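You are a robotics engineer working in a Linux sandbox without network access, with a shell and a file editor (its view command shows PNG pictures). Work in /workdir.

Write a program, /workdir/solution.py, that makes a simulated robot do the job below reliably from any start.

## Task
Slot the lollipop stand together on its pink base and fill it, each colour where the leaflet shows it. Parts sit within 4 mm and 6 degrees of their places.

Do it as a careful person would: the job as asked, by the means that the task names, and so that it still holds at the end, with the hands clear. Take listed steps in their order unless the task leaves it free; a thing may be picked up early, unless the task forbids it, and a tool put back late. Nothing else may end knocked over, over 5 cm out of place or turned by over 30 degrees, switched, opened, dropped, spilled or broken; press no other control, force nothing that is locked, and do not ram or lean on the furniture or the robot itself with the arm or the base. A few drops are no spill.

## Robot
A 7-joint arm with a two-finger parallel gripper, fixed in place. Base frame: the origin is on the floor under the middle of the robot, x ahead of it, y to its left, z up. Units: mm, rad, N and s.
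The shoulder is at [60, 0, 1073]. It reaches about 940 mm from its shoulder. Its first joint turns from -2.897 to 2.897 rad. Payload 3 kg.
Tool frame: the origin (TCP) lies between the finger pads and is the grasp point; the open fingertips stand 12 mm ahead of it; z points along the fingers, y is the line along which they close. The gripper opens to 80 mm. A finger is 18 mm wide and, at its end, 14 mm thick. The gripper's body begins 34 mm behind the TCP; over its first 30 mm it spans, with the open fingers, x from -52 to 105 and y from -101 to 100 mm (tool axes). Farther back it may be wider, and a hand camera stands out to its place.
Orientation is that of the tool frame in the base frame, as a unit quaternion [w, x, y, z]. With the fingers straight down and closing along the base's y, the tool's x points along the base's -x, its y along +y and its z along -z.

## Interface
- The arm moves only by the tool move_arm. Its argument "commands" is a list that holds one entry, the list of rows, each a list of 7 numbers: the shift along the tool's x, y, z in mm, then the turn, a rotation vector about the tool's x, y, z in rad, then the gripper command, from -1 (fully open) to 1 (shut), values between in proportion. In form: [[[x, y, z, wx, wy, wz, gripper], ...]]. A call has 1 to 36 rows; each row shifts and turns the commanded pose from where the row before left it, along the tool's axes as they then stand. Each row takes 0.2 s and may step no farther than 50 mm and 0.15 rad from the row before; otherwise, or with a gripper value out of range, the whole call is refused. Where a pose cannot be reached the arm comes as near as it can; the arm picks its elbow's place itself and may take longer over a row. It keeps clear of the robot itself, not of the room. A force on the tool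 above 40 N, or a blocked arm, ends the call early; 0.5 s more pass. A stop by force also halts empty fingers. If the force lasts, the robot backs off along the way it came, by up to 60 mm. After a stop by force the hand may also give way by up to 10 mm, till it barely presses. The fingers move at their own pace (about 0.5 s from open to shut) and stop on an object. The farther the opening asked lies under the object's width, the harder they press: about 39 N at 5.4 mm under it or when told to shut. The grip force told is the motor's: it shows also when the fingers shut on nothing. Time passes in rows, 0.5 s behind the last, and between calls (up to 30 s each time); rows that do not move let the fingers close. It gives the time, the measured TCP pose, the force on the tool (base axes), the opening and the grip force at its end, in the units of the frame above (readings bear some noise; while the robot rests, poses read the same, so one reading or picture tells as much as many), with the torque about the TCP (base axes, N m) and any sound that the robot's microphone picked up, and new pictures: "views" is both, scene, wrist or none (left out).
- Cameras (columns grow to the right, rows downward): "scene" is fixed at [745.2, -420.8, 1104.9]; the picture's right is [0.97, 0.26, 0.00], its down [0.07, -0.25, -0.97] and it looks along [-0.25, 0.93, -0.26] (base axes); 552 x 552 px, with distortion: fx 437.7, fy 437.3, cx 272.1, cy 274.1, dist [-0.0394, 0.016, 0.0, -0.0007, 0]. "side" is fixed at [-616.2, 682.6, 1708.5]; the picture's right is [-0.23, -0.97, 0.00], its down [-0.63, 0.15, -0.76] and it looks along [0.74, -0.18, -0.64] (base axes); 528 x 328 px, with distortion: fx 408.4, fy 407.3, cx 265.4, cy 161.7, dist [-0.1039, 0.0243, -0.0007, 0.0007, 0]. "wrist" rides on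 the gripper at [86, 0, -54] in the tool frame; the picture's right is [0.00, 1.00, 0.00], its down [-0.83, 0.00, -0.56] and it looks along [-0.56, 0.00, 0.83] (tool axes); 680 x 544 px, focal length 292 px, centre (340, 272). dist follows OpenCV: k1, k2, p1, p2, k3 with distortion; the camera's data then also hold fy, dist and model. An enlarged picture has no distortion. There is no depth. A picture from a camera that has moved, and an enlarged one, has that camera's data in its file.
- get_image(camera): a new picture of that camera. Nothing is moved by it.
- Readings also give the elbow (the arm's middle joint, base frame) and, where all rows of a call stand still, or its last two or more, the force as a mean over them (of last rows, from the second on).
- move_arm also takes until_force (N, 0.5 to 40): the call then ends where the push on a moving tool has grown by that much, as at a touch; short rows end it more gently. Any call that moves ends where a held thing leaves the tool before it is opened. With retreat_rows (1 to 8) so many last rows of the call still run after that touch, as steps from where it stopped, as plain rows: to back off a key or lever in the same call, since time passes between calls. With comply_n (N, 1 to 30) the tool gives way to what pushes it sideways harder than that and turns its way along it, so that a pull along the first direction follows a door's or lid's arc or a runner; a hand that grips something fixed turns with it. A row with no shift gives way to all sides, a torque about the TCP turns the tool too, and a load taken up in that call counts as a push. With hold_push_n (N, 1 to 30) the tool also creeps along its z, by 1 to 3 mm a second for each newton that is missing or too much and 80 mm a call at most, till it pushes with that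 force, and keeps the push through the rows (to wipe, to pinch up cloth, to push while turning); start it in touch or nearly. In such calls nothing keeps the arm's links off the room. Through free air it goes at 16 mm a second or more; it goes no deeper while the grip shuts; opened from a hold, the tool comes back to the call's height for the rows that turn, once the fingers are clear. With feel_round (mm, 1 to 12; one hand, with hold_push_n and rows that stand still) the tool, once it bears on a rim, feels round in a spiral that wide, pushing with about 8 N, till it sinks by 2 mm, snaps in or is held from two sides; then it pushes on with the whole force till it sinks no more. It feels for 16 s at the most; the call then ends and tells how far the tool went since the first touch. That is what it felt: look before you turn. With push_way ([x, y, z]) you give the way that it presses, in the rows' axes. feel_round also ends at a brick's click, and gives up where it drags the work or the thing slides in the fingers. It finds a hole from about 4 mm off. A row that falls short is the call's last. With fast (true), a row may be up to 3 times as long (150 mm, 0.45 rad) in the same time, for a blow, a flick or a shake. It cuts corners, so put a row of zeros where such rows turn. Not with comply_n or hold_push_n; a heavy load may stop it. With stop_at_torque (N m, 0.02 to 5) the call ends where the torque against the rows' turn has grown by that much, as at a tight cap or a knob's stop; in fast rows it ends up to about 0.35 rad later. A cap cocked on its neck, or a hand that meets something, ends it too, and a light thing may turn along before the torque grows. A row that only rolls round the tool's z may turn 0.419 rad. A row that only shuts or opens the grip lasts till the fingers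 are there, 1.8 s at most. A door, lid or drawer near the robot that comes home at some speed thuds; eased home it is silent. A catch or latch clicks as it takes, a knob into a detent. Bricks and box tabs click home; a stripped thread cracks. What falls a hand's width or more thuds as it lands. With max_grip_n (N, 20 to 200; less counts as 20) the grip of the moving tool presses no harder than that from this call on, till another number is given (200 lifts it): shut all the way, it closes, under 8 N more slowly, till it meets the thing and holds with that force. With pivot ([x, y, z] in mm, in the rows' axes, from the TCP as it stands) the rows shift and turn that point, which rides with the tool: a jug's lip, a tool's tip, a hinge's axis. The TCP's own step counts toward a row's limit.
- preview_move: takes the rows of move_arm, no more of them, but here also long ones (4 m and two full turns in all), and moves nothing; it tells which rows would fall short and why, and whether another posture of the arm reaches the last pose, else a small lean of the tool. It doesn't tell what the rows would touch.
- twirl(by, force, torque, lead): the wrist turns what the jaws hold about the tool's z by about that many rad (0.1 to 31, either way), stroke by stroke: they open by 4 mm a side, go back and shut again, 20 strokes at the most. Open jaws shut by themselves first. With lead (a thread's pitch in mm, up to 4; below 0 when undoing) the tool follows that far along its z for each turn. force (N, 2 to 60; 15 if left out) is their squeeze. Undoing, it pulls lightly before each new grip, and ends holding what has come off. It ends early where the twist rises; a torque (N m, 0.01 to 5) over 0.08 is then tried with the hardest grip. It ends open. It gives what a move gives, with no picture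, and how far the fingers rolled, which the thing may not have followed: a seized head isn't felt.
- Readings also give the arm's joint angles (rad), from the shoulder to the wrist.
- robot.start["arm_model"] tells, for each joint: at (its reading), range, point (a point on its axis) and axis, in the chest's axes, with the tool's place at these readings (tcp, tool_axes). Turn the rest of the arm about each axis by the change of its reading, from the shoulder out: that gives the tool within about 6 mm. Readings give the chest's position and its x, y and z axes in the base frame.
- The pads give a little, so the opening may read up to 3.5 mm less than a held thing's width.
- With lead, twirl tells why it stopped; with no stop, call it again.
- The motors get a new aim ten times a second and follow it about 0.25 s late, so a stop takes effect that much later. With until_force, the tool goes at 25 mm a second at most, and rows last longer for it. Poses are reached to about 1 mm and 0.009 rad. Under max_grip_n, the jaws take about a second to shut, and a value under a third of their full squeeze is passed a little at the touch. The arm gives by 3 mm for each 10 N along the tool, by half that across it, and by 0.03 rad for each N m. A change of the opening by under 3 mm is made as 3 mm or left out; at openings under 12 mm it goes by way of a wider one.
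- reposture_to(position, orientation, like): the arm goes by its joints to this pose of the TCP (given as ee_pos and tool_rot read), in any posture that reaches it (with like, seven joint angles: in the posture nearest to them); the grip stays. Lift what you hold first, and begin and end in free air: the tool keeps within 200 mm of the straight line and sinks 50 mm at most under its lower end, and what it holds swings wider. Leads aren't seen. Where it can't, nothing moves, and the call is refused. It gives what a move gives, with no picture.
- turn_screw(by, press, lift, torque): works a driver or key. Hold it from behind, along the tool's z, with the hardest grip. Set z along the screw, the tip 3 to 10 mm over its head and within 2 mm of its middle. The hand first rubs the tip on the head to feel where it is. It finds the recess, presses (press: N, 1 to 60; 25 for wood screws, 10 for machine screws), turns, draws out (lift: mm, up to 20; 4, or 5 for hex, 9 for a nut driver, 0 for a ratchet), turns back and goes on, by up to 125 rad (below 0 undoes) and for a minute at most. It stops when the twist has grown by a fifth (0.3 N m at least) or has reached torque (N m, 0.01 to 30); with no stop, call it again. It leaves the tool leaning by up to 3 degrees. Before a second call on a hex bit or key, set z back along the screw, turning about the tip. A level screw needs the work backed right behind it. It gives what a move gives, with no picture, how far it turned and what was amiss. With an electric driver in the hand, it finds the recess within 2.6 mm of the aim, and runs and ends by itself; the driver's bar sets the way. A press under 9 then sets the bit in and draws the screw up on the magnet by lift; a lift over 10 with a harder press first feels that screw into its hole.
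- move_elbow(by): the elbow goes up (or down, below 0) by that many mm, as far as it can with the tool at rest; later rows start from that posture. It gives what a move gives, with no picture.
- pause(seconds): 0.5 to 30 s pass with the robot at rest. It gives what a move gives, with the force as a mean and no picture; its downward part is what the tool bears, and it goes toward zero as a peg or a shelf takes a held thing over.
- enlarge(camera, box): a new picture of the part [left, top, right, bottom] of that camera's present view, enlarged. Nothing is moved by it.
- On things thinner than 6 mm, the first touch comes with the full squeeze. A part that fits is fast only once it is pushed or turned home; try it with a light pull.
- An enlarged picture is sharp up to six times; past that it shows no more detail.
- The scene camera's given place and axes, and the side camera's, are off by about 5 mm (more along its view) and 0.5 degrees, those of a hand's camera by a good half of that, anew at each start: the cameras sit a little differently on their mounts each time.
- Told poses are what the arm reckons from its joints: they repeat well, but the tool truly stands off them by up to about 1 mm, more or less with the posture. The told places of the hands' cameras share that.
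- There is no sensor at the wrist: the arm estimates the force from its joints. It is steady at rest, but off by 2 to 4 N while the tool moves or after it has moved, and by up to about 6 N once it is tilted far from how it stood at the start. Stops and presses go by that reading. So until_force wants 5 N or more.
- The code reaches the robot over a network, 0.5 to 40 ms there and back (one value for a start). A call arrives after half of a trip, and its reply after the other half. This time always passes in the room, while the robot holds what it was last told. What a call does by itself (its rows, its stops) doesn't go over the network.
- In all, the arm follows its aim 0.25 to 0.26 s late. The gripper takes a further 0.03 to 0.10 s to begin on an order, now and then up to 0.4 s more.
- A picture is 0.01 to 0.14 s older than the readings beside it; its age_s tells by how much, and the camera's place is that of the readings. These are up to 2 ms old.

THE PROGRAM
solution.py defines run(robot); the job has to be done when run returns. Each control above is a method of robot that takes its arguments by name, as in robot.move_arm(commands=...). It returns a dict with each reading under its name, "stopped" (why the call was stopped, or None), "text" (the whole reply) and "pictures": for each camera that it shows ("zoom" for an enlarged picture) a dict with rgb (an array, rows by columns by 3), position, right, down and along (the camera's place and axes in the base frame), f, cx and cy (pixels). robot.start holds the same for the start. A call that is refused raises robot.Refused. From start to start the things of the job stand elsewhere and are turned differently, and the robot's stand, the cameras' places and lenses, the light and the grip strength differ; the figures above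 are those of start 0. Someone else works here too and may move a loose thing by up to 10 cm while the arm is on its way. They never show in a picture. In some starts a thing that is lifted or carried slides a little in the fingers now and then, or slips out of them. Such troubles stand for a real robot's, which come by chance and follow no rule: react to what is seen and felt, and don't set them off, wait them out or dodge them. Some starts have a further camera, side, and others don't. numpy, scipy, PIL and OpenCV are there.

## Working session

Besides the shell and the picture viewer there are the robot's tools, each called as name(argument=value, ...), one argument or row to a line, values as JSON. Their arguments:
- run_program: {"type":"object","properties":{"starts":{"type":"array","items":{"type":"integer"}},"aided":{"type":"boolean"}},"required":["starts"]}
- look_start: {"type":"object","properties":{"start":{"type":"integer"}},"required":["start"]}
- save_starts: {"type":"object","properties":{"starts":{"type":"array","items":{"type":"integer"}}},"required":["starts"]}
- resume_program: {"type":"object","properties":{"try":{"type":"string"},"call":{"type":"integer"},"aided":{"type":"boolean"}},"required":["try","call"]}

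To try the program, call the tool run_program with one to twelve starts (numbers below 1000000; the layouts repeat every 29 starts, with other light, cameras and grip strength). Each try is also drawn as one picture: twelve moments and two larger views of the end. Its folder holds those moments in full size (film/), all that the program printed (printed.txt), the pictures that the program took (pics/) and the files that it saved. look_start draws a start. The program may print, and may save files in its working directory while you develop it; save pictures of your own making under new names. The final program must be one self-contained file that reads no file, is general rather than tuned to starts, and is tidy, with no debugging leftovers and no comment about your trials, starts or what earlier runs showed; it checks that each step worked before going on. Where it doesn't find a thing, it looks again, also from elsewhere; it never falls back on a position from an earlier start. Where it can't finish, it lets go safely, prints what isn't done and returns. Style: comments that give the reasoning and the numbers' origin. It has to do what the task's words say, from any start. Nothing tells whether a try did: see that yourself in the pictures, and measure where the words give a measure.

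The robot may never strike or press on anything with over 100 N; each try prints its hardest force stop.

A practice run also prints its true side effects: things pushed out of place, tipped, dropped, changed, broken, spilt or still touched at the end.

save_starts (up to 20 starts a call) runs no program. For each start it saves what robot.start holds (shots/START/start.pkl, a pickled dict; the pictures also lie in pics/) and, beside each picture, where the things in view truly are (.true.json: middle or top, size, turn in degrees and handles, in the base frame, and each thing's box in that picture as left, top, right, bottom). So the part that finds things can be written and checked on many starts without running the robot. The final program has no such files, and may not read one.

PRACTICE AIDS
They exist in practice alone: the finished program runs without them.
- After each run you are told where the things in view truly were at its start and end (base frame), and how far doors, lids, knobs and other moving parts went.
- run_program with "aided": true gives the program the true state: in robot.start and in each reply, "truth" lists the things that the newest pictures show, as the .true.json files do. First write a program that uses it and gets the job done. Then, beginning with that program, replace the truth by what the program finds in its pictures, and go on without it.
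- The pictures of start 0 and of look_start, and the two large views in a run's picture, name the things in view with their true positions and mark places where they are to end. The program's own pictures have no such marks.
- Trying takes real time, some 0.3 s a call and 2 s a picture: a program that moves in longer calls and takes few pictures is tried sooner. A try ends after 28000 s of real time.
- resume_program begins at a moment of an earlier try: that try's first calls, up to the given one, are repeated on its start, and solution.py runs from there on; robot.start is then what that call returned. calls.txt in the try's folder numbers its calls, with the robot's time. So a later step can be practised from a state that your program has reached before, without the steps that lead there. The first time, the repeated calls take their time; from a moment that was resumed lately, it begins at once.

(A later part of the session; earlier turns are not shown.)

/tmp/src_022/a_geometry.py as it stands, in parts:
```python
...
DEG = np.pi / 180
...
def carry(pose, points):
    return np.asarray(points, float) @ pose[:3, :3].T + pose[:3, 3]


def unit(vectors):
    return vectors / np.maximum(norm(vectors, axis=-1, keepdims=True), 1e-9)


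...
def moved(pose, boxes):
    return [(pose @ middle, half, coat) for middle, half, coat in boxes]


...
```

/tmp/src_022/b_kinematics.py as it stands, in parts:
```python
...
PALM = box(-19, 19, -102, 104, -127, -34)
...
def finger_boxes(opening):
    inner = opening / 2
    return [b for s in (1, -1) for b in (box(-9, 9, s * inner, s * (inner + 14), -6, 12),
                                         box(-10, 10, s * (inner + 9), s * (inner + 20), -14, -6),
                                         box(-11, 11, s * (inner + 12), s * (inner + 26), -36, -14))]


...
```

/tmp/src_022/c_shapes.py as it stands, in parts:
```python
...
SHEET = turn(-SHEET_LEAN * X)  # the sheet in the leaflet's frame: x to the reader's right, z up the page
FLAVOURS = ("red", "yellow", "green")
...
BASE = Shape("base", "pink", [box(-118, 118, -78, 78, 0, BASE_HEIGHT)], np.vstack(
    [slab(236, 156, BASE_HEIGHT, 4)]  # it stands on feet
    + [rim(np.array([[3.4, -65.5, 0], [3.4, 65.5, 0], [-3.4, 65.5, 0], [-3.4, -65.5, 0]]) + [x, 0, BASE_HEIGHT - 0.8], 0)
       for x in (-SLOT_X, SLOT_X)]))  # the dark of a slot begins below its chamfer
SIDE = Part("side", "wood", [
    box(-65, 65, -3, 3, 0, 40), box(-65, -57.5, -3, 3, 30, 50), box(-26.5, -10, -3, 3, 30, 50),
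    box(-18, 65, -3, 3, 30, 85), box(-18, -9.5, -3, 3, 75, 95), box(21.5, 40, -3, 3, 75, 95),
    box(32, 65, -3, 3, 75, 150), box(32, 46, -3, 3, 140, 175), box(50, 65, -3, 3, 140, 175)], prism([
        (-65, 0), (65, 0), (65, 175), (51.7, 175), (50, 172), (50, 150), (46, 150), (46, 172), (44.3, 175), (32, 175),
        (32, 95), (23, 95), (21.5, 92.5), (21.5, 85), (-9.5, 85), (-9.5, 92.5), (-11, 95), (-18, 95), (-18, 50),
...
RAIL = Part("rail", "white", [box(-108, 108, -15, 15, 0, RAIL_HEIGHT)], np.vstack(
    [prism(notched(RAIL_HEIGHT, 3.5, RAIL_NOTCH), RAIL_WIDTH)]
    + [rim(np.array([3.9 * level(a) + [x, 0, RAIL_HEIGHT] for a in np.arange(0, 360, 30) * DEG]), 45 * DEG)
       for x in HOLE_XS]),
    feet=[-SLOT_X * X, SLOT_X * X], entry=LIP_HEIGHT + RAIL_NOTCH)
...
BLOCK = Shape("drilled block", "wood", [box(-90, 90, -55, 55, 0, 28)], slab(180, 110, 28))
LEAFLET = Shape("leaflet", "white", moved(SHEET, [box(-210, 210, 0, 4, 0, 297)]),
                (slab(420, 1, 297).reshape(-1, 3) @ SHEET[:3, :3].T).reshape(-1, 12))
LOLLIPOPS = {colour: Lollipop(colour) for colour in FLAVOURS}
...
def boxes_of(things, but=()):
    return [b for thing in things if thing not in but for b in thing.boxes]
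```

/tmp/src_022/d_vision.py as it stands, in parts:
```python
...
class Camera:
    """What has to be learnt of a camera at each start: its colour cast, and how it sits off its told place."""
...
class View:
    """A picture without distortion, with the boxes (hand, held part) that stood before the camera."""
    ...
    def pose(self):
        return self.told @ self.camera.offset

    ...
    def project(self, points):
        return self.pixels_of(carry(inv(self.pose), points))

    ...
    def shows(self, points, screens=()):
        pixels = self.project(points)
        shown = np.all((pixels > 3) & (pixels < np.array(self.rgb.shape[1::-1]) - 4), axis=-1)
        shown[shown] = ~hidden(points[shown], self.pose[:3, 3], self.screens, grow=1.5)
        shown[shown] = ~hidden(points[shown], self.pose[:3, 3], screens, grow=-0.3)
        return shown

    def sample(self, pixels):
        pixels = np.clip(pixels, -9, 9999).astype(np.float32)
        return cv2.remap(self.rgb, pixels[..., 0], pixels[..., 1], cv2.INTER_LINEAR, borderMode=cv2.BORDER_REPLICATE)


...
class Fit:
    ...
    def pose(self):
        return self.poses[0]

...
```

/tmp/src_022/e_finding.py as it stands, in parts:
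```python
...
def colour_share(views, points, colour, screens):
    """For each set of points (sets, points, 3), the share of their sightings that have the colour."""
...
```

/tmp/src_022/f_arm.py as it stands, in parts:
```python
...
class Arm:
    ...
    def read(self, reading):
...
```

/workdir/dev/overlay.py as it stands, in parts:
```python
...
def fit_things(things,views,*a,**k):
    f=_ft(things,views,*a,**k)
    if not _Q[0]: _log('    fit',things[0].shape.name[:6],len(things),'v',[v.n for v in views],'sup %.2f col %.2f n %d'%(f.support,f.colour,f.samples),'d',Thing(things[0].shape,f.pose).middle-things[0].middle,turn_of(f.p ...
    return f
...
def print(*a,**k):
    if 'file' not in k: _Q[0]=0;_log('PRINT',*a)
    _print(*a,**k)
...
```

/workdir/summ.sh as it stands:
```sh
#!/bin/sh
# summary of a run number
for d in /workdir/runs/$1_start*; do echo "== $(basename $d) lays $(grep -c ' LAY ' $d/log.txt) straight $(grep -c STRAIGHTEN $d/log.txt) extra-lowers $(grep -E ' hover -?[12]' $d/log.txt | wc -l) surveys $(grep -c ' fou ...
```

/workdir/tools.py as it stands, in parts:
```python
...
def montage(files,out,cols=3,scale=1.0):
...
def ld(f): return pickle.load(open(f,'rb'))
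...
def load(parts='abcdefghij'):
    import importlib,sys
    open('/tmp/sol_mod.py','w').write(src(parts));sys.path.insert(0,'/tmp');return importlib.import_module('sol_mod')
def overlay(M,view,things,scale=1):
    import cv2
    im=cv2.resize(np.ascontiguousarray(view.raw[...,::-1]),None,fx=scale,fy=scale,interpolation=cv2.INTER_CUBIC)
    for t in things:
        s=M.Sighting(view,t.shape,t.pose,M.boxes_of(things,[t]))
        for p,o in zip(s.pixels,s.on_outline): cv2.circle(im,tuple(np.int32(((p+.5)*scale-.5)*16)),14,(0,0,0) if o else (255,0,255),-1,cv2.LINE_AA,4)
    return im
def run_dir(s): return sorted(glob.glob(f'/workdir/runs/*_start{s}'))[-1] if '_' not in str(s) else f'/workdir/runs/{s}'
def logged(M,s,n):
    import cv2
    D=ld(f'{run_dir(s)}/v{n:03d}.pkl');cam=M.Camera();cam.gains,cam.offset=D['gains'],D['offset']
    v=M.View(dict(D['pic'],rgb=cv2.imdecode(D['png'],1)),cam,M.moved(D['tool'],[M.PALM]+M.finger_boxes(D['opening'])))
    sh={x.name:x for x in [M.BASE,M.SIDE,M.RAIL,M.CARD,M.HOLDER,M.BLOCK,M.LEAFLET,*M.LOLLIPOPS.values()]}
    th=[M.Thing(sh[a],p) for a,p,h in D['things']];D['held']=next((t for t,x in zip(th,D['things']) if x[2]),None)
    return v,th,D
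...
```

run_program(
  starts=[18,3,0,4],
  aided=true,
)

```text
start 18: the program ran to its end; ended at 209 s after 131 calls; force stops 0; side effects: none; picture: runs/023_start18/film.png
truly, at the start (base frame, mm): stand base middle [561.0, 358.0, 752.0], turned 90.0 degrees; stepped side middle [579.0, 665.0, 833.0], turned -89.0 degrees; stepped side middle [625.0, 586.0, 833.0], turned 91.0 degrees; drilled rail middle [424.0, 629.0, 751.0], turned 86.0 degrees; drilled rail middle [423.0, 389.0, 751.0], turned -87.0 degrees; header card middle [536.0, 623.0, 792.0], turned -89.0 degrees; red lollipop middle [724.0, -67.0, 748.0], turned 140.0 degrees; yellow lollipop middle [748.0, 201.0, 748.0], turned 30.0 degrees; green lollipop middle [430.0, 2.0, 748.0], turned 5.0 degrees; green lollipop middle [396.0, 224.0, 748.0], turned -33.0 degrees; red lollipop middle [468.0, 97.0, 748.0], turned -177.0 degrees; yellow lollipop middle [491.0, 209.0, 748.0], turned -64.0 degrees; drilled block middle [560.0, 100.0, 754.0], turned -90.0 degrees; panel holder middle [580.0, 625.0, 753.0], turned -89.0 degrees
truly, at the end (base frame, mm): stand base middle [561.0, 358.0, 752.0], turned 90.0 degrees; stepped side middle [560.0, 451.0, 837.0], turned 0.0 degrees; stepped side middle [562.0, 267.0, 837.0], turned 0.0 degrees; drilled rail middle [424.0, 629.0, 751.0], turned 86.0 degrees; drilled rail middle [423.0, 389.0, 751.0], turned -87.0 degrees; header card middle [536.0, 623.0, 792.0], turned -89.0 degrees; red lollipop middle [724.0, -67.0, 748.0], turned 140.0 degrees; yellow lollipop middle [738.0, 49.0, 748.0], turned -104.0 degrees; green lollipop middle [430.0, 2.0, 748.0], turned 5.0 degrees; green lollipop middle [396.0, 224.0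, 748.0], turned -33.0 degrees; red lollipop middle [468.0, 97.0, 748.0], turned -177.0 degrees; yellow lollipop middle [491.0, 209.0, 748.0], turned -64.0 degrees; drilled block middle [560.0, 100.0, 754.0], turned -90.0 degrees; leaflet middle [930.0, 137.0, 873.0], turned -86.0 degrees; panel holder middle [580.0, 625.0, 753.0], turned -89.0 degrees
Not finished: the right side leans and cannot be reached
t 208.8 calls 131 pics 31 cpu 35

start 3: the program ran to its end; ended at 1263 s after 713 calls; force stops 0; side effects: none; picture: runs/023_start3/film.png
truly, at the start (base frame, mm): stand base middle [578.0, 456.0, 752.0], turned -44.0 degrees; stepped side middle [333.0, 643.0, 833.0], turned -13.0 degrees; stepped side middle [421.0, 668.0, 833.0], turned 167.0 degrees; drilled rail middle [221.0, 539.0, 751.0], turned 130.0 degrees; drilled rail middle [502.0, 335.0, 751.0], turned -41.0 degrees; header card middle [362.0, 591.0, 792.0], turned -13.0 degrees; red lollipop middle [671.0, 142.0, 748.0], turned 43.0 degrees; yellow lollipop middle [485.0, 247.0, 749.0], turned 17.0 degrees; green lollipop middle [867.0, 148.0, 748.0], turned 134.0 degrees; green lollipop middle [847.0, 233.0, 748.0], turned 173.0 degrees; red lollipop middle [588.0, 157.0, 748.0], turned 41.0 degrees; yellow lollipop middle [729.0, 370.0, 748.0], turned -74.0 degrees; panel holder middle [372.0, 634.0, 753.0], turned -13.0 degrees
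truly, at the end (base frame, mm): stand base middle [578.0, 456.0, 752.0], turned -44.0 degrees; stepped side middle [512.0, 521.0, 837.0], turned 46.0 degrees; stepped side middle [645.0, 393.0, 837.0], turned 46.0 degrees; drilled rail middle [583.0, 461.0, 841.0], turned 136.0 degrees; drilled rail middle [550.0, 427.0, 796.0], turned -44.0 degrees; header card middle [612.0, 491.0, 934.0], turned 136.0 degrees; red lollipop middle [586.0, 463.0, 881.0], turned 147.0 degrees; yellow lollipop middle [626.0, 425.0, 881.0], turned -82.0 degrees; green lollipop middle [592.0, 391.0, 836.0], turned -106.0 degrees; green lollipop middle [546.0, 502.0, 881.0], turned 121.0 degrees; red lollipop middle [507.0, 464.0, 836.0], turned 90.0 degrees; yellow lollipop middle [548.0, 425.0, 836.0], turned 141.0 degrees; drilled block middle [714.0, 219.0, 754.0], turned -45.0 degrees
Trying again: the green lollipop is not where it was
Trying again: the green lollipop is not where it was
Trying again: the green lollipop is not where it was
Trying again: the green lollipop is not where it was
Trying again: the green lollipop is not where it was
Trying again: the green lollipop is not where it was
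Trying again: the green lollipop is not where it was
Trying again: the green lollipop is not where it was
Trying again: the green lollipop is not where it was
Trying again: the green lollipop is not where it was
Trying again: the green lollipop is not where it was
Trying again: the green lollipop is not where it was
Trying again: the rail is not where it was
Trying again: the yellow lollipop is not where it was
t 1263.0 calls 713 pics 170 cpu 252

start 0: the program ran to its end; ended at 760 s after 499 calls; force stops 0; side effects: none; picture: runs/023_start0/film.png
truly, at the start (base frame, mm): stand base middle [501.0, 665.0, 752.0], turned -142.0 degrees; stepped side middle [229.0, 790.0, 833.0], turned -31.0 degrees; stepped side middle [320.0, 787.0, 833.0], turned 149.0 degrees; drilled rail middle [182.0, 617.0, 751.0], turned -21.0 degrees; drilled rail middle [372.0, 390.0, 751.0], turned 115.0 degrees; header card middle [240.0, 732.0, 792.0], turned -31.0 degrees; red lollipop middle [503.0, 303.0, 748.0], turned -5.0 degrees; yellow lollipop middle [704.0, 412.0, 748.0], turned -129.0 degrees; green lollipop middle [438.0, 458.0, 748.0], turned -178.0 degrees; green lollipop middle [580.0, 201.0, 748.0], turned -98.0 degrees; red lollipop middle [597.0, 572.0, 748.0], turned 46.0 degrees; yellow lollipop middle [527.0, 427.0, 748.0], turned 100.0 degrees; drilled block middle [608.0, 325.0, 754.0], turned -45.0 degrees
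truly, at the end (base frame, mm): stand base middle [501.0, 665.0, 752.0], turned -142.0 degrees; stepped side middle [429.0, 608.0, 837.0], turned 129.0 degrees; stepped side middle [573.0, 723.0, 837.0], turned 129.0 degrees; drilled rail middle [497.0, 671.0, 841.0], turned -142.0 degrees; drilled rail middle [527.0, 633.0, 796.0], turned 38.0 degrees; header card middle [470.0, 703.0, 934.0], turned 39.0 degrees; red lollipop middle [492.0, 671.0, 881.0], turned -157.0 degrees; yellow lollipop middle [525.0, 636.0, 836.0], turned -150.0 degrees; green lollipop middle [448.0, 636.0, 881.0], turned 148.0 degrees; green lollipop middle [569.0, 671.0, 836.0], turned 167.0 degrees; red lollipop middle [481.0, 601.0, 836.0], turned 178.0 degrees; yellow lollipop middle [539.0, 708.0, 881.0], turned -152.0 degrees; drilled block middle [608.0, 325.0, 754.0], turned -45.0 degrees; leaflet middle [874.0, 514.0, 873.0], turned -51.0 degrees
Trying again: the green lollipop is not where it was
Trying again: the yellow lollipop in the back rail does not go in
t 760.2 calls 499 pics 134 cpu 97

start 4: the program ran to its end; ended at 67 s after 35 calls; force stops 0; side effects: none; picture: runs/023_start4/film.png
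truly, at the start (base frame, mm): stand base middle [399.0, 555.0, 752.0], turned -47.0 degrees; stepped side middle [171.0, 763.0, 833.0], turned -45.0 degrees; stepped side middle [259.0, 738.0, 833.0], turned 135.0 degrees; drilled rail middle [41.0, 733.0, 751.0], turned 145.0 degrees; drilled rail middle [193.0, 548.0, 751.0], turned 148.0 degrees; header card middle [169.0, 703.0, 792.0], turned -45.0 degrees; red lollipop middle [604.0, 455.0, 748.0], turned -160.0 degrees; yellow lollipop middle [612.0, 326.0, 793.0], turned -19.0 degrees; green lollipop middle [266.0, 405.0, 749.0], turned -38.0 degrees; green lollipop middle [615.0, 208.0, 748.0], turned 110.0 degrees; red lollipop middle [593.0, 204.0, 749.0], turned 34.0 degrees; yellow lollipop middle [335.0, 345.0, 748.0], turned -100.0 degrees; drilled block middle [544.0, 341.0, 754.0], turned -36.0 degrees
truly, at the end (base frame, mm): stand base middle [399.0, 555.0, 752.0], turned -47.0 degrees; stepped side middle [171.0, 763.0, 833.0], turned -45.0 degrees; stepped side middle [259.0, 738.0, 833.0], turned 135.0 degrees; drilled rail middle [41.0, 733.0, 751.0], turned 145.0 degrees; drilled rail middle [193.0, 548.0, 751.0], turned 148.0 degrees; header card middle [169.0, 703.0, 792.0], turned -45.0 degrees; red lollipop middle [604.0, 455.0, 748.0], turned -160.0 degrees; yellow lollipop middle [612.0, 326.0, 793.0], turned -19.0 degrees; green lollipop middle [266.0, 405.0, 749.0], turned -38.0 degrees; green lollipop middle [615.0, 208.0, 748.0], turned 110.0 degrees; red lollipop middle [593.0, 204.0, 749.0], turned 34.0 degrees; yellow lollipop middle [335.0, 345.0, 748.0], turned -100.0 degrees; leaflet middle [762.0, 528.0, 873.0], turned -46.0 degrees; drilled block middle [544.0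, 341.0, 754.0], turned -36.0 degrees
Not finished: the leaflet could not be read
t 67.2 calls 35 pics 13 cpu 22
```

```bash
cd /workdir && ./summ.sh 023; grep -B3 "not where" runs/023_start3/log.txt | cut -c1-170 | (head -10; echo ...; tail -10); grep -B3 "not where" runs/023_start0/log.txt | cut -c1-170;  grep -B45 "does not go" runs/023_start0/log.txt | grep -v "stand v"| cut -c1-150 | head -24; cat runs/023_start4/log.txt | cut -c1-150
```

```text
== 023_start0 lays 3 straight 1 extra-lowers 6 surveys 3  [ste 0, ste 0, dri 0, dri 0, hea 0, red 7, yel 5, gre 7, gre 5, red 5, yel 5,]
== 023_start18 lays 1 straight 5 extra-lowers 0 surveys 1  [ste 0, ste 0, hea 0,]
== 023_start3 lays 18 straight 1 extra-lowers 0 surveys 15  [ste 0, ste 0, dri 0, dri 0, hea 0, red 5, yel 5, gre 5, gre 5, red 5, yel 5,]
== 023_start4 lays 0 straight 0 extra-lowers 0 surveys 1  [ste 0, ste 0, hea 0, yel 5,]
  158 c90  LAY green lollipop
  158 c90  TAKE green lollipop [854.9 260.9 751.5] cost 11.2 gap 40 rise 40 z [ 1.7  3.7 -9.1] cpu 41
  174 c95      fit green  1 v [22] sup 0.30 col 0.83 n 58 d [-3.5  2.7  0.5] [ 0.1 -0.1 -1.2] err [-8.3  2.   9.5] 81
  175 c96  PRINT Trying again: the green lollipop is not where it was
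--
  189 c106 LAY green lollipop
  189 c106 TAKE green lollipop [853.7 261.3 752. ] cost 12.4 gap 40 rise 40 z [ 2.3  3.3 -9.1] cpu 56
  218 c114     fit green  1 v [26] sup 0.03 col 0.90 n 58 d [-1.   1.3  0.4] [ 0.3 -0.1  1.5] err [-5.2  0.5 10.9] 81
  219 c115 PRINT Trying again: the green lollipop is not where it was
--
...
  362 c232     stand v [63] share 0.91 n 1096 d [-0.3  0.3 -0.7] l[-0.2  0.7  1.3]t0 r[0.2 0.6 0.3]t0 f[0.1 0.9 0.8]t0 b[0.2 0.9 0.9]t0
  362 c232 TAKE green lollipop [448.7 463.1 756.3] cost 1.0 gap 40 rise 40 z [-4.5  3.8 -8.1] cpu 55
  371 c238     fit green  1 v [64] sup 0.28 col 0.88 n 58 d [4.5 5.6 0.2] [0.7 0.8 0.1] err [ 4.4 -3.8  3.5] 81
  372 c239 PRINT Trying again: the green lollipop is not where it was
  502 c320     held yellow v 86 sup 0.86 first 0.86/1 slid [-0.3  0.   0.1] [ 0.1  0.1 -0. ] err [ 0.4 -1.6  3. ] 5 op 25.7
  502 c320   misfit [ 0.9  1.3 22.8]
  504 c322   hover 0 [ 0.6  0.1 22.6] F [ 1.4  0.4 -1.2]
  506 c323    ! move_arm stopped in row 6: TOUCH {} [0.9, -0.5, 0.8] 25.6
  506 c323   lower [ 1.  -0.5 19.3] F [ 0.4 -1.   0.8]
  506 c324     held yellow v 87 sup 0.90 first 0.90/1 slid [-0.2 -0.2  0. ] [0.  0.1 0. ] err [ 0.9 -1.7  2.7] 5 op 25.6
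  506 c324   misfit [ 1.1 -0.9 19.7]
  507 c326     held yellow v 88 sup 0.90 first 0.90/1 slid [-0.2 -0.1 -0.1] [0.  0.2 0.1] err [ 0.4 -2.2  2.8] 4 op 25.6
  507 c326   misfit [-0.5 -0.5 21.6]
  507 c326   hover 1 [-0.5 -0.5 21.6] F [ 1.6 -0.1 -1. ]
  509 c327    ! move_arm stopped in row 5: TOUCH {} [0.8, -0.6, 0.9] 25.6
  509 c327   lower [ 1.  -1.  19.6] F [ 0.3 -1.   0.9]
  509 c328     held yellow v 89 sup 0.72 first 0.72/1 slid [-0.2  0.3 -0.1] [-0.1  0.   0.1] err [ 0.5 -2.   3. ] 5 op 25.6
  509 c328   misfit [-0.3 -1.  19.9]
  510 c330     held yellow v 90 sup 0.77 first 0.77/1 slid [-0.1 -0.4  0.3] [0.  0.1 0. ] err [ 0.9 -1.9  3.2] 5 op 25.6
  510 c330   misfit [-0.1 -0.8 21. ]
  512 c331   hover -1 [ 0.8  1.3 21.6] F [ 0.5 -0.6  0. ]
  513 c332    ! move_arm stopped in row 6: TOUCH {} [0.3, -0.7, 1.9] 25.6
  513 c332   lower [ 1.4  0.8 19.7] F [-0.2 -0.7  1.9]
  513 c333     held yellow v 91 sup 0.87 first 0.87/1 slid [ 0.1  0.1 -0.4] [ 0.1  0.3 -0. ] err [ 1.2 -2.5  3. ] 5 op 25.6
  513 c333   misfit [ 1.1  0.1 19.9]
  514 c335     held yellow v 92 sup 0.86 first 0.86/1 slid [0.2 0.3 0. ] [-0.1  0.2  0.2] err [ 0.9 -2.8  3.1] 4 op 25.6
  514 c335   misfit [-0.3  0.6 21.1]
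  516 c336   hover 2 [-0.2 -1.6 21.9] F [ 0.8 -0.3 -0.3]
   28 c24  found 15 missing [] cpu 22
   67 c35  PRINT Not finished: the leaflet could not be read
   67 c35  END [('ste', 0), ('ste', 0), ('hea', 0), ('yel', 5)]
   67 c35  PRINT t 67.2 calls 35 pics 13 cpu 22
```

```bash
cd /workdir && python3 - <<'E'
from tools import *
import cv2
M=load()
def c(s,n,box,sc,raw=False):
    v,th,D=logged(M,s,n);x0,y0,x1,y1=box
    im=overlay(M,v,[] if raw else th,sc)[y0*sc:y1*sc,x0*sc:x1*sc].copy();cv2.putText(im,f'{s}:{n}',(5,20),0,.7,(0,255,255),2);return im
montage([c(3,22,(240,130,440,400),2),c(0,86,(240,150,440,420),2),c(0,87,(240,150,440,420),2,True),c(4,12,(0,0,680,540),1)],'v/m.png',4)
E
grep -B8 "held yellow v 86" runs/023_start0/log.txt | cut -c1-170; grep -A2 STRAIGHT runs/023_start18/log.txt | cut -c1-150
```

```text
  472 c301 TAKE yellow lollipop [519.9 460.5 757.5] cost 3.3 gap 40 rise 40 z [ 3.6  2.8 -8.9] cpu 66
  482 c306     fit yellow 1 v [82] sup 1.00 col 0.81 n 58 d [-0.8 -1.  -0.1] [-0.4  0.3  0.1] err [-0.7 -0.5  4.6] 81
  485 c308     fit yellow 1 v [83] sup 1.00 col 0.73 n 58 d [ 0.2  0.2 -0.5] [-0.   0.   0.2] err [-0.4 -0.3  4.1] 81
  489 c312     held yellow v 84 sup 0.77 first 0.77/1 slid [-3.4 -0.5  2.1] [0.7 5.3 2.1] err [-0.7 -1.5  2.8] 82 op 25.6
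  489 c312 SEAT yellow lollipop in the back rail
  501 c318     held yellow v 85 sup 0.75 first 0.75/1 slid [-0.4 -0.2 -0.3] [ 0.1 -0.  -0.1] err [ 0.5 -2.4  2.7] 5 op 25.6
  501 c318     stand v [85] share 0.99 n 230 d [-0.6 -1.2 -2.1] l[0.3 0.  1.3]t0 r[0.  0.3 0.3]t0 f[0.1 0.8 0.5]t0 b[ 0.8  1.7 -0.2]t0
  501 c318   misfit [ 1.  -1.7 41.5]
  502 c320     held yellow v 86 sup 0.86 first 0.86/1 slid [-0.3  0.   0.1] [ 0.1  0.1 -0. ] err [ 0.4 -1.6  3. ] 5 op 25.7
  125 c71  STRAIGHTEN left side
  141 c81      stand v [21] share 0.75 n 651 d [ 0.4  0.2 -1.3] l[2.4 0.  1. ]t0
  141 c81  STRAIGHTEN left side
  152 c89      stand v [22] share 0.88 n 500 d [ 0.2  0.2 -1.3] l[0.  0.2 1. ]t0
  152 c89  TAKE side [625.1 586.5 747.3] cost 3.0 gap 47 rise 40 z [ 4.1  0.1 -9.1] cpu 33
--
  182 c113 STRAIGHTEN right side
  198 c123     stand v [30] share 0.79 n 941 d [-0.1  0.2 -0.9] l[0.1 0.2 1. ]t0 r[7.1 0.8 0.5]t0
  198 c123 STRAIGHTEN right side
  209 c131     stand v [31] share 0.79 n 942 d [-0.1  0.2 -1. ] l[0.2 0.3 1. ]t0 r[8.7 0.8 0.3]t0
  209 c131 STRAIGHTEN right side
  209 c131 PRINT Not finished: the right side leans and cannot be reached
  209 c131 END [('ste', 0), ('ste', 0), ('hea', 0)]
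```

View /workdir/v/m.png

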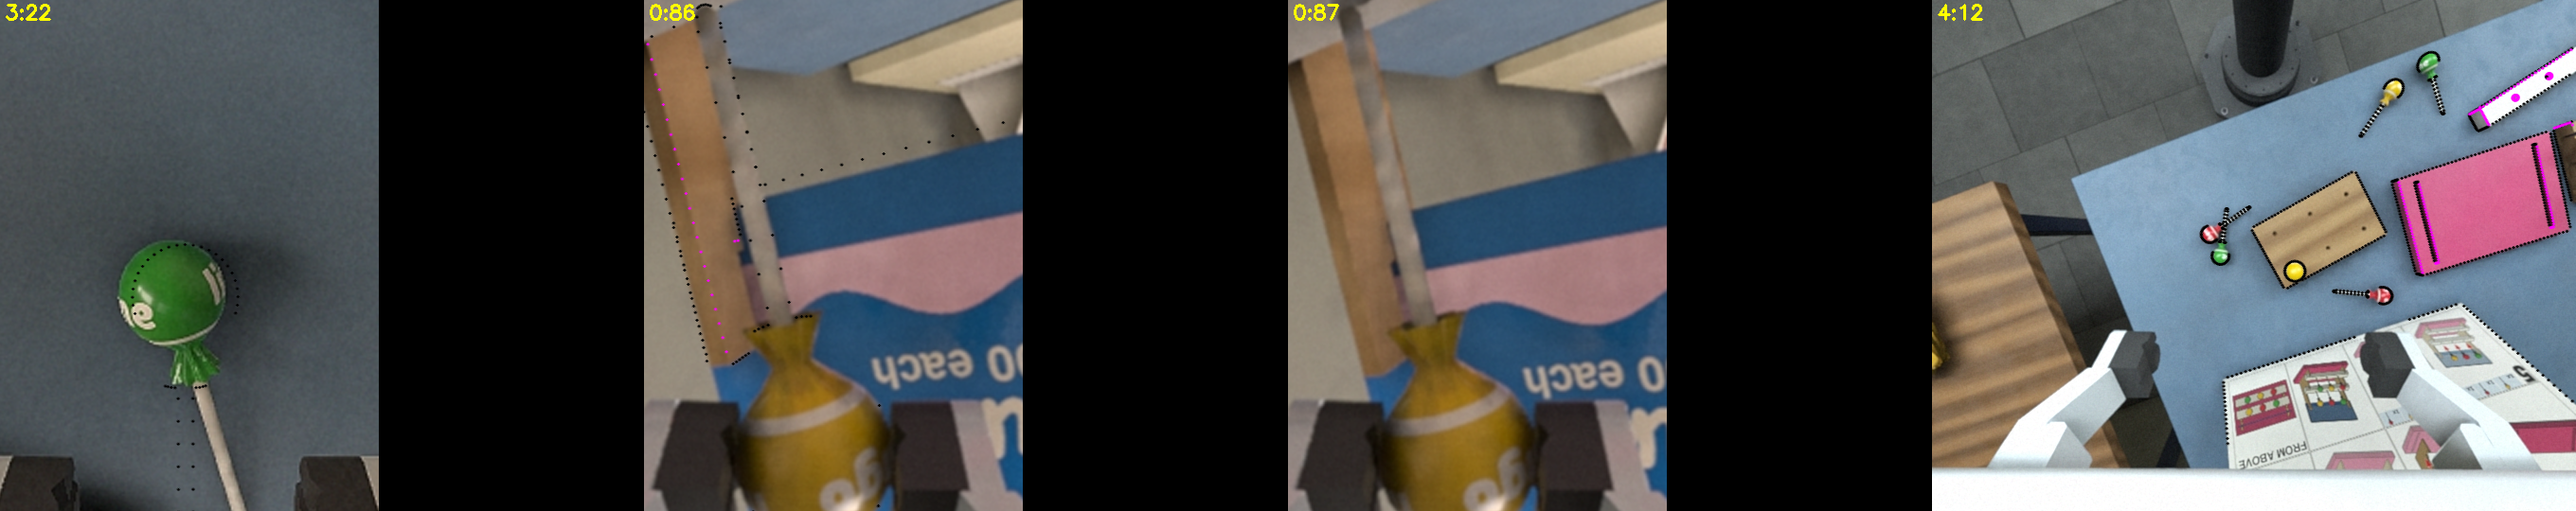

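```bash
cd /workdir && cat > /tmp/t.py <<'E'
import sys;sys.path.insert(0,'/workdir')
from tools import *
import cv2
np.set_printoptions(precision=2,suppress=True,linewidth=200)
M=load();from sol_mod import *
v,th,D=logged(M,4,13);leaflet=[t for t in th if t.shape is LEAFLET][0];cam=v.camera
views=[]
for n in range(3,14):
    w,_,_=logged(M,4,n);w.camera=cam;views.append(w)
spots = np.array([[carry(leaflet.pose @ SHEET, [x + dx, 0, z + dz]) for dx in (-2, 0, 2) for dz in (-2, 0, 2)] for z in (67, 48) for x in (130, 151.5, 173)])
print(np.array([colour_share(views, spots, colour, []) for colour in FLAVOURS]))
print(np.array([colour_share(views[-3:], spots, colour, []) for colour in FLAVOURS]))
ims=[]
A,B=np.meshgrid(np.arange(100,205,.3),np.arange(105,25,-.3))
P=carry(leaflet.pose@SHEET,np.stack([A,0*A,B],-1))
for w in views:
    if w.shows(spots).mean()>.3:
        im=(w.sample(w.project(P))[...,::-1]*255).astype(np.uint8).copy()
        for z in (67,48):
            for x in (130,151.5,173): cv2.circle(im,(int((x-100)/.3),int((105-z)/.3)),2,(0,0,0),-1)
        ims.append(im)
montage(ims,'v/m.png',6)
E
python3 /tmp/t.py
```

```text
[[0.   0.92 0.   0.92 0.   0.  ]
 [0.   0.   0.2  0.   0.15 0.01]
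 [0.92 0.   0.   0.   0.   0.85]]
[[0.   0.86 0.   0.86 0.   0.  ]
 [0.   0.   0.2  0.   0.11 0.01]
 [0.86 0.   0.   0.   0.   0.73]]
```

View /workdir/v/m.png

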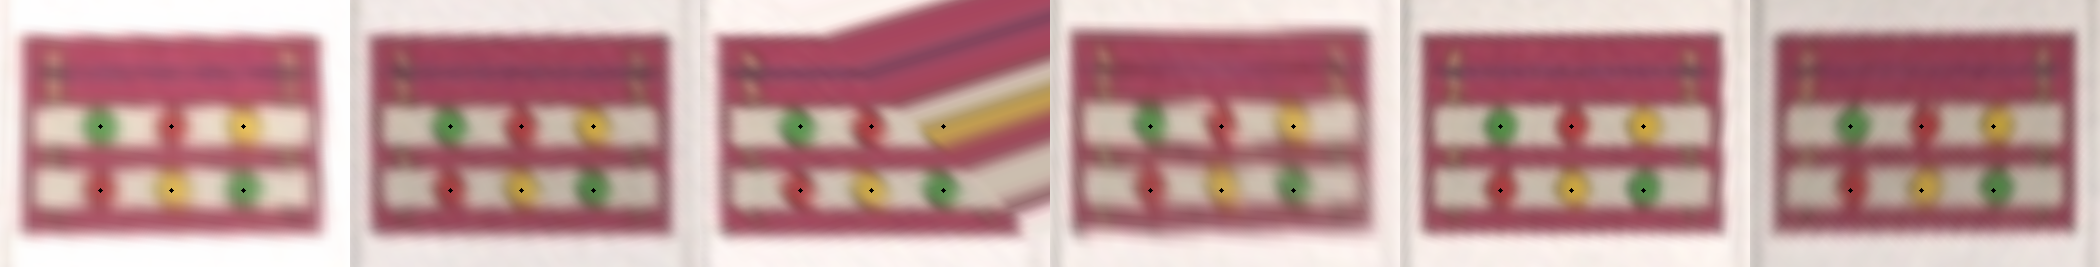

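```bash
cd /workdir && cat > dev/t_colour.py <<'E'
import sys;sys.path.insert(0,'/workdir')
from tools import *
import cv2,os
np.set_printoptions(precision=2,suppress=True,linewidth=200)
M=load();from sol_mod import *
def hsv(c): 
    h,s,v=cv2.cvtColor(np.float32([[c]]),cv2.COLOR_RGB2HSV)[0,0];return '%3.0f/%2.0f'%(h,s*100)
R={}
for s in map(int,sys.argv[1:]):
    n0=next(n for n in range(8,30) if len(ld(f'{run_dir(s)}/v{n:03d}.pkl')['things'])>10)
    v,th,D=logged(M,s,n0);g=D['gains'];cam=Camera();cam.offset=D['offset']
    views=[]
    for n in range(3,n0):
        d=ld(f'{run_dir(s)}/v{n:03d}.pkl');views.append(View(dict(d['pic'],rgb=cv2.imdecode(d['png'],1)),cam,moved(d['tool'],[PALM]+finger_boxes(80))))
    def col(pts,but):
        pts=np.array(pts)[None]
        return np.median(np.vstack([w.sample(w.project(pts))[w.shows(pts,boxes_of(th,but))] for w in views]),0)
    al=lambda sh:[t for t in th if t.shape is sh]
    b=al(BASE)[0];C={}
    C['table']=col([carry(b.pose,[x,y,0]) for x in range(-150,151,30) for y in (-130,-110,110,130)],[])
    C['pink']=col([carry(b.pose,[x,y,24]) for x in range(-70,71,20) for y in (-50,0,50)],[b])
    for f in FLAVOURS: C[f]=col(np.vstack([carry(t.pose,t.shape.inside) for t in al(LOLLIPOPS[f])]),al(LOLLIPOPS[f]))
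    for k,sh in (('side',SIDE),('block',BLOCK),('rail',RAIL)): C[k]=col(np.vstack([carry(t.pose,t.shape.inside) for t in al(sh)]),al(sh))
    R[s]=(g,C)
ref=np.mean([C['table']*g/(C['table']*g).max() for g,C in R.values()],0);print(ref,list(C))
for s,(g,C) in R.items():
    g2=ref/C['table'];g2/=g2.min()
    print('%3d'%s,g,*[hsv(c*g) for c in C.values()],' | ',g2,*[hsv(c*g2) for c in list(C.values())[1:]],'V %.2f'%C['table'].max())
E
python3 dev/t_colour.py 0 1 2 3 4 6 7 11 12 18 23 24
```

```text
Traceback (most recent call last):
  File "/workdir/dev/t_colour.py", line 10, in <module>
    n0=next(n for n in range(8,30) if len(ld(f'{run_dir(s)}/v{n:03d}.pkl')['things'])>10)
  File "/workdir/dev/t_colour.py", line 10, in <genexpr>
    n0=next(n for n in range(8,30) if len(ld(f'{run_dir(s)}/v{n:03d}.pkl')['things'])>10)
                                          ~~^^^^^^^^^^^^^^^^^^^^^^^^^^^^^^
  File "/workdir/tools.py", line 39, in ld
    def ld(f): return pickle.load(open(f,'rb'))
                                  ~~~~^^^^^^^^
FileNotFoundError: [Errno 2] No such file or directory: '/workdir/runs/009_start6/v008.pkl'
```

```bash
cd /workdir && python3 dev/t_colour.py 0 1 2 3 4 18; cat > /tmp/t.py <<'E'
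import sys;sys.path.insert(0,'/workdir')
from tools import *
import cv2,re
M=load();from sol_mod import *
ims=[]
for s in ('022_start18','023_start3','023_start0'):
    L=re.findall(r'held (?:red|gre|yel).* v (\d+) sup (\S+).* 8\d op 2[56]',open(run_dir(s)+'/log.txt').read())
    for n,sup in sorted(L,key=lambda x:-float(x[1]))[:2]:
        v,th,D=logged(M,s,int(n));t=D['held'];f=fit_things([t],[v],1.5,.04,[],D['tool']);eye=carry(inv(f.pose),v.pose[:3,3]);ac=unit(np.cross(Z,eye))
        A,B=np.meshgrid(np.arange(-17,17,.1),np.arange(18,-30,-.1))
        im=(np.clip(v.sample(v.project(carry(f.pose,A[...,None]*ac+B[...,None]*Z)))[...,::-1]*1.5,0,1)*255).astype(np.uint8).copy()
        for a in np.arange(0,360,6)*DEG: cv2.circle(im,(int(170+136*np.cos(a)),int(180+136*np.sin(a))),1,(255,255,255),-1)
        for z in range(-24,-9,2):
            for x in range(-8,9,2): cv2.circle(im,(170+10*x,180-10*z),1,(0,0,0),-1)
        cv2.putText(im,'%.0f %.0f'%(eye[2],norm(eye)),(5,20),0,.6,(0,255,255),1);ims.append(im)
montage(ims,'v/m.png',6)
E
python3 /tmp/t.py
```

```text
[0.71 0.83 1.  ] ['table', 'pink', 'red', 'yellow', 'green', 'side', 'block', 'rail']
  0 [1.   1.05 1.13] 216/31 339/59 357/49  47/52 117/41  33/39  30/40 302/ 2  |  [1.   1.05 1.1 ] 340/59 358/49  47/53 115/42  33/41  31/42   7/ 3 V 0.52
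  1 [1.02 1.   1.06] 214/28 341/58 356/51  46/63 113/45  31/42  31/42  13/ 4  |  [1.01 1.   1.07] 340/58 356/51  46/63 114/45  31/41  31/41 349/ 2 V 0.54
  2 [1.   1.01 1.09] 213/28 340/58 356/56  49/58 116/48  31/44  31/44 337/ 1  |  [1.   1.01 1.1 ] 339/58 356/56  49/57 117/47  31/43  31/43 287/ 2 V 0.46
  3 [1.   1.06 1.17] 214/29 341/59 357/59  47/72 112/38  31/43  30/44  15/ 3  |  [1.   1.06 1.17] 340/59 357/59  47/72 113/37  31/43  29/44   8/ 2 V 0.41
  4 [1.08 1.   1.  ] 213/28 340/58 357/51  47/64 112/38  32/44  31/43  19/ 5  |  [1.08 1.   1.01] 340/58 357/51  47/63 112/37  31/43  30/43   7/ 4 V 0.62
 18 [1.   1.03 1.12] 216/30 338/58 356/68  47/67 116/51  31/45  28/42 319/ 3  |  [1.   1.03 1.1 ] 339/58 356/68  47/68 115/52  31/46  29/43   1/ 3 V 0.43
```

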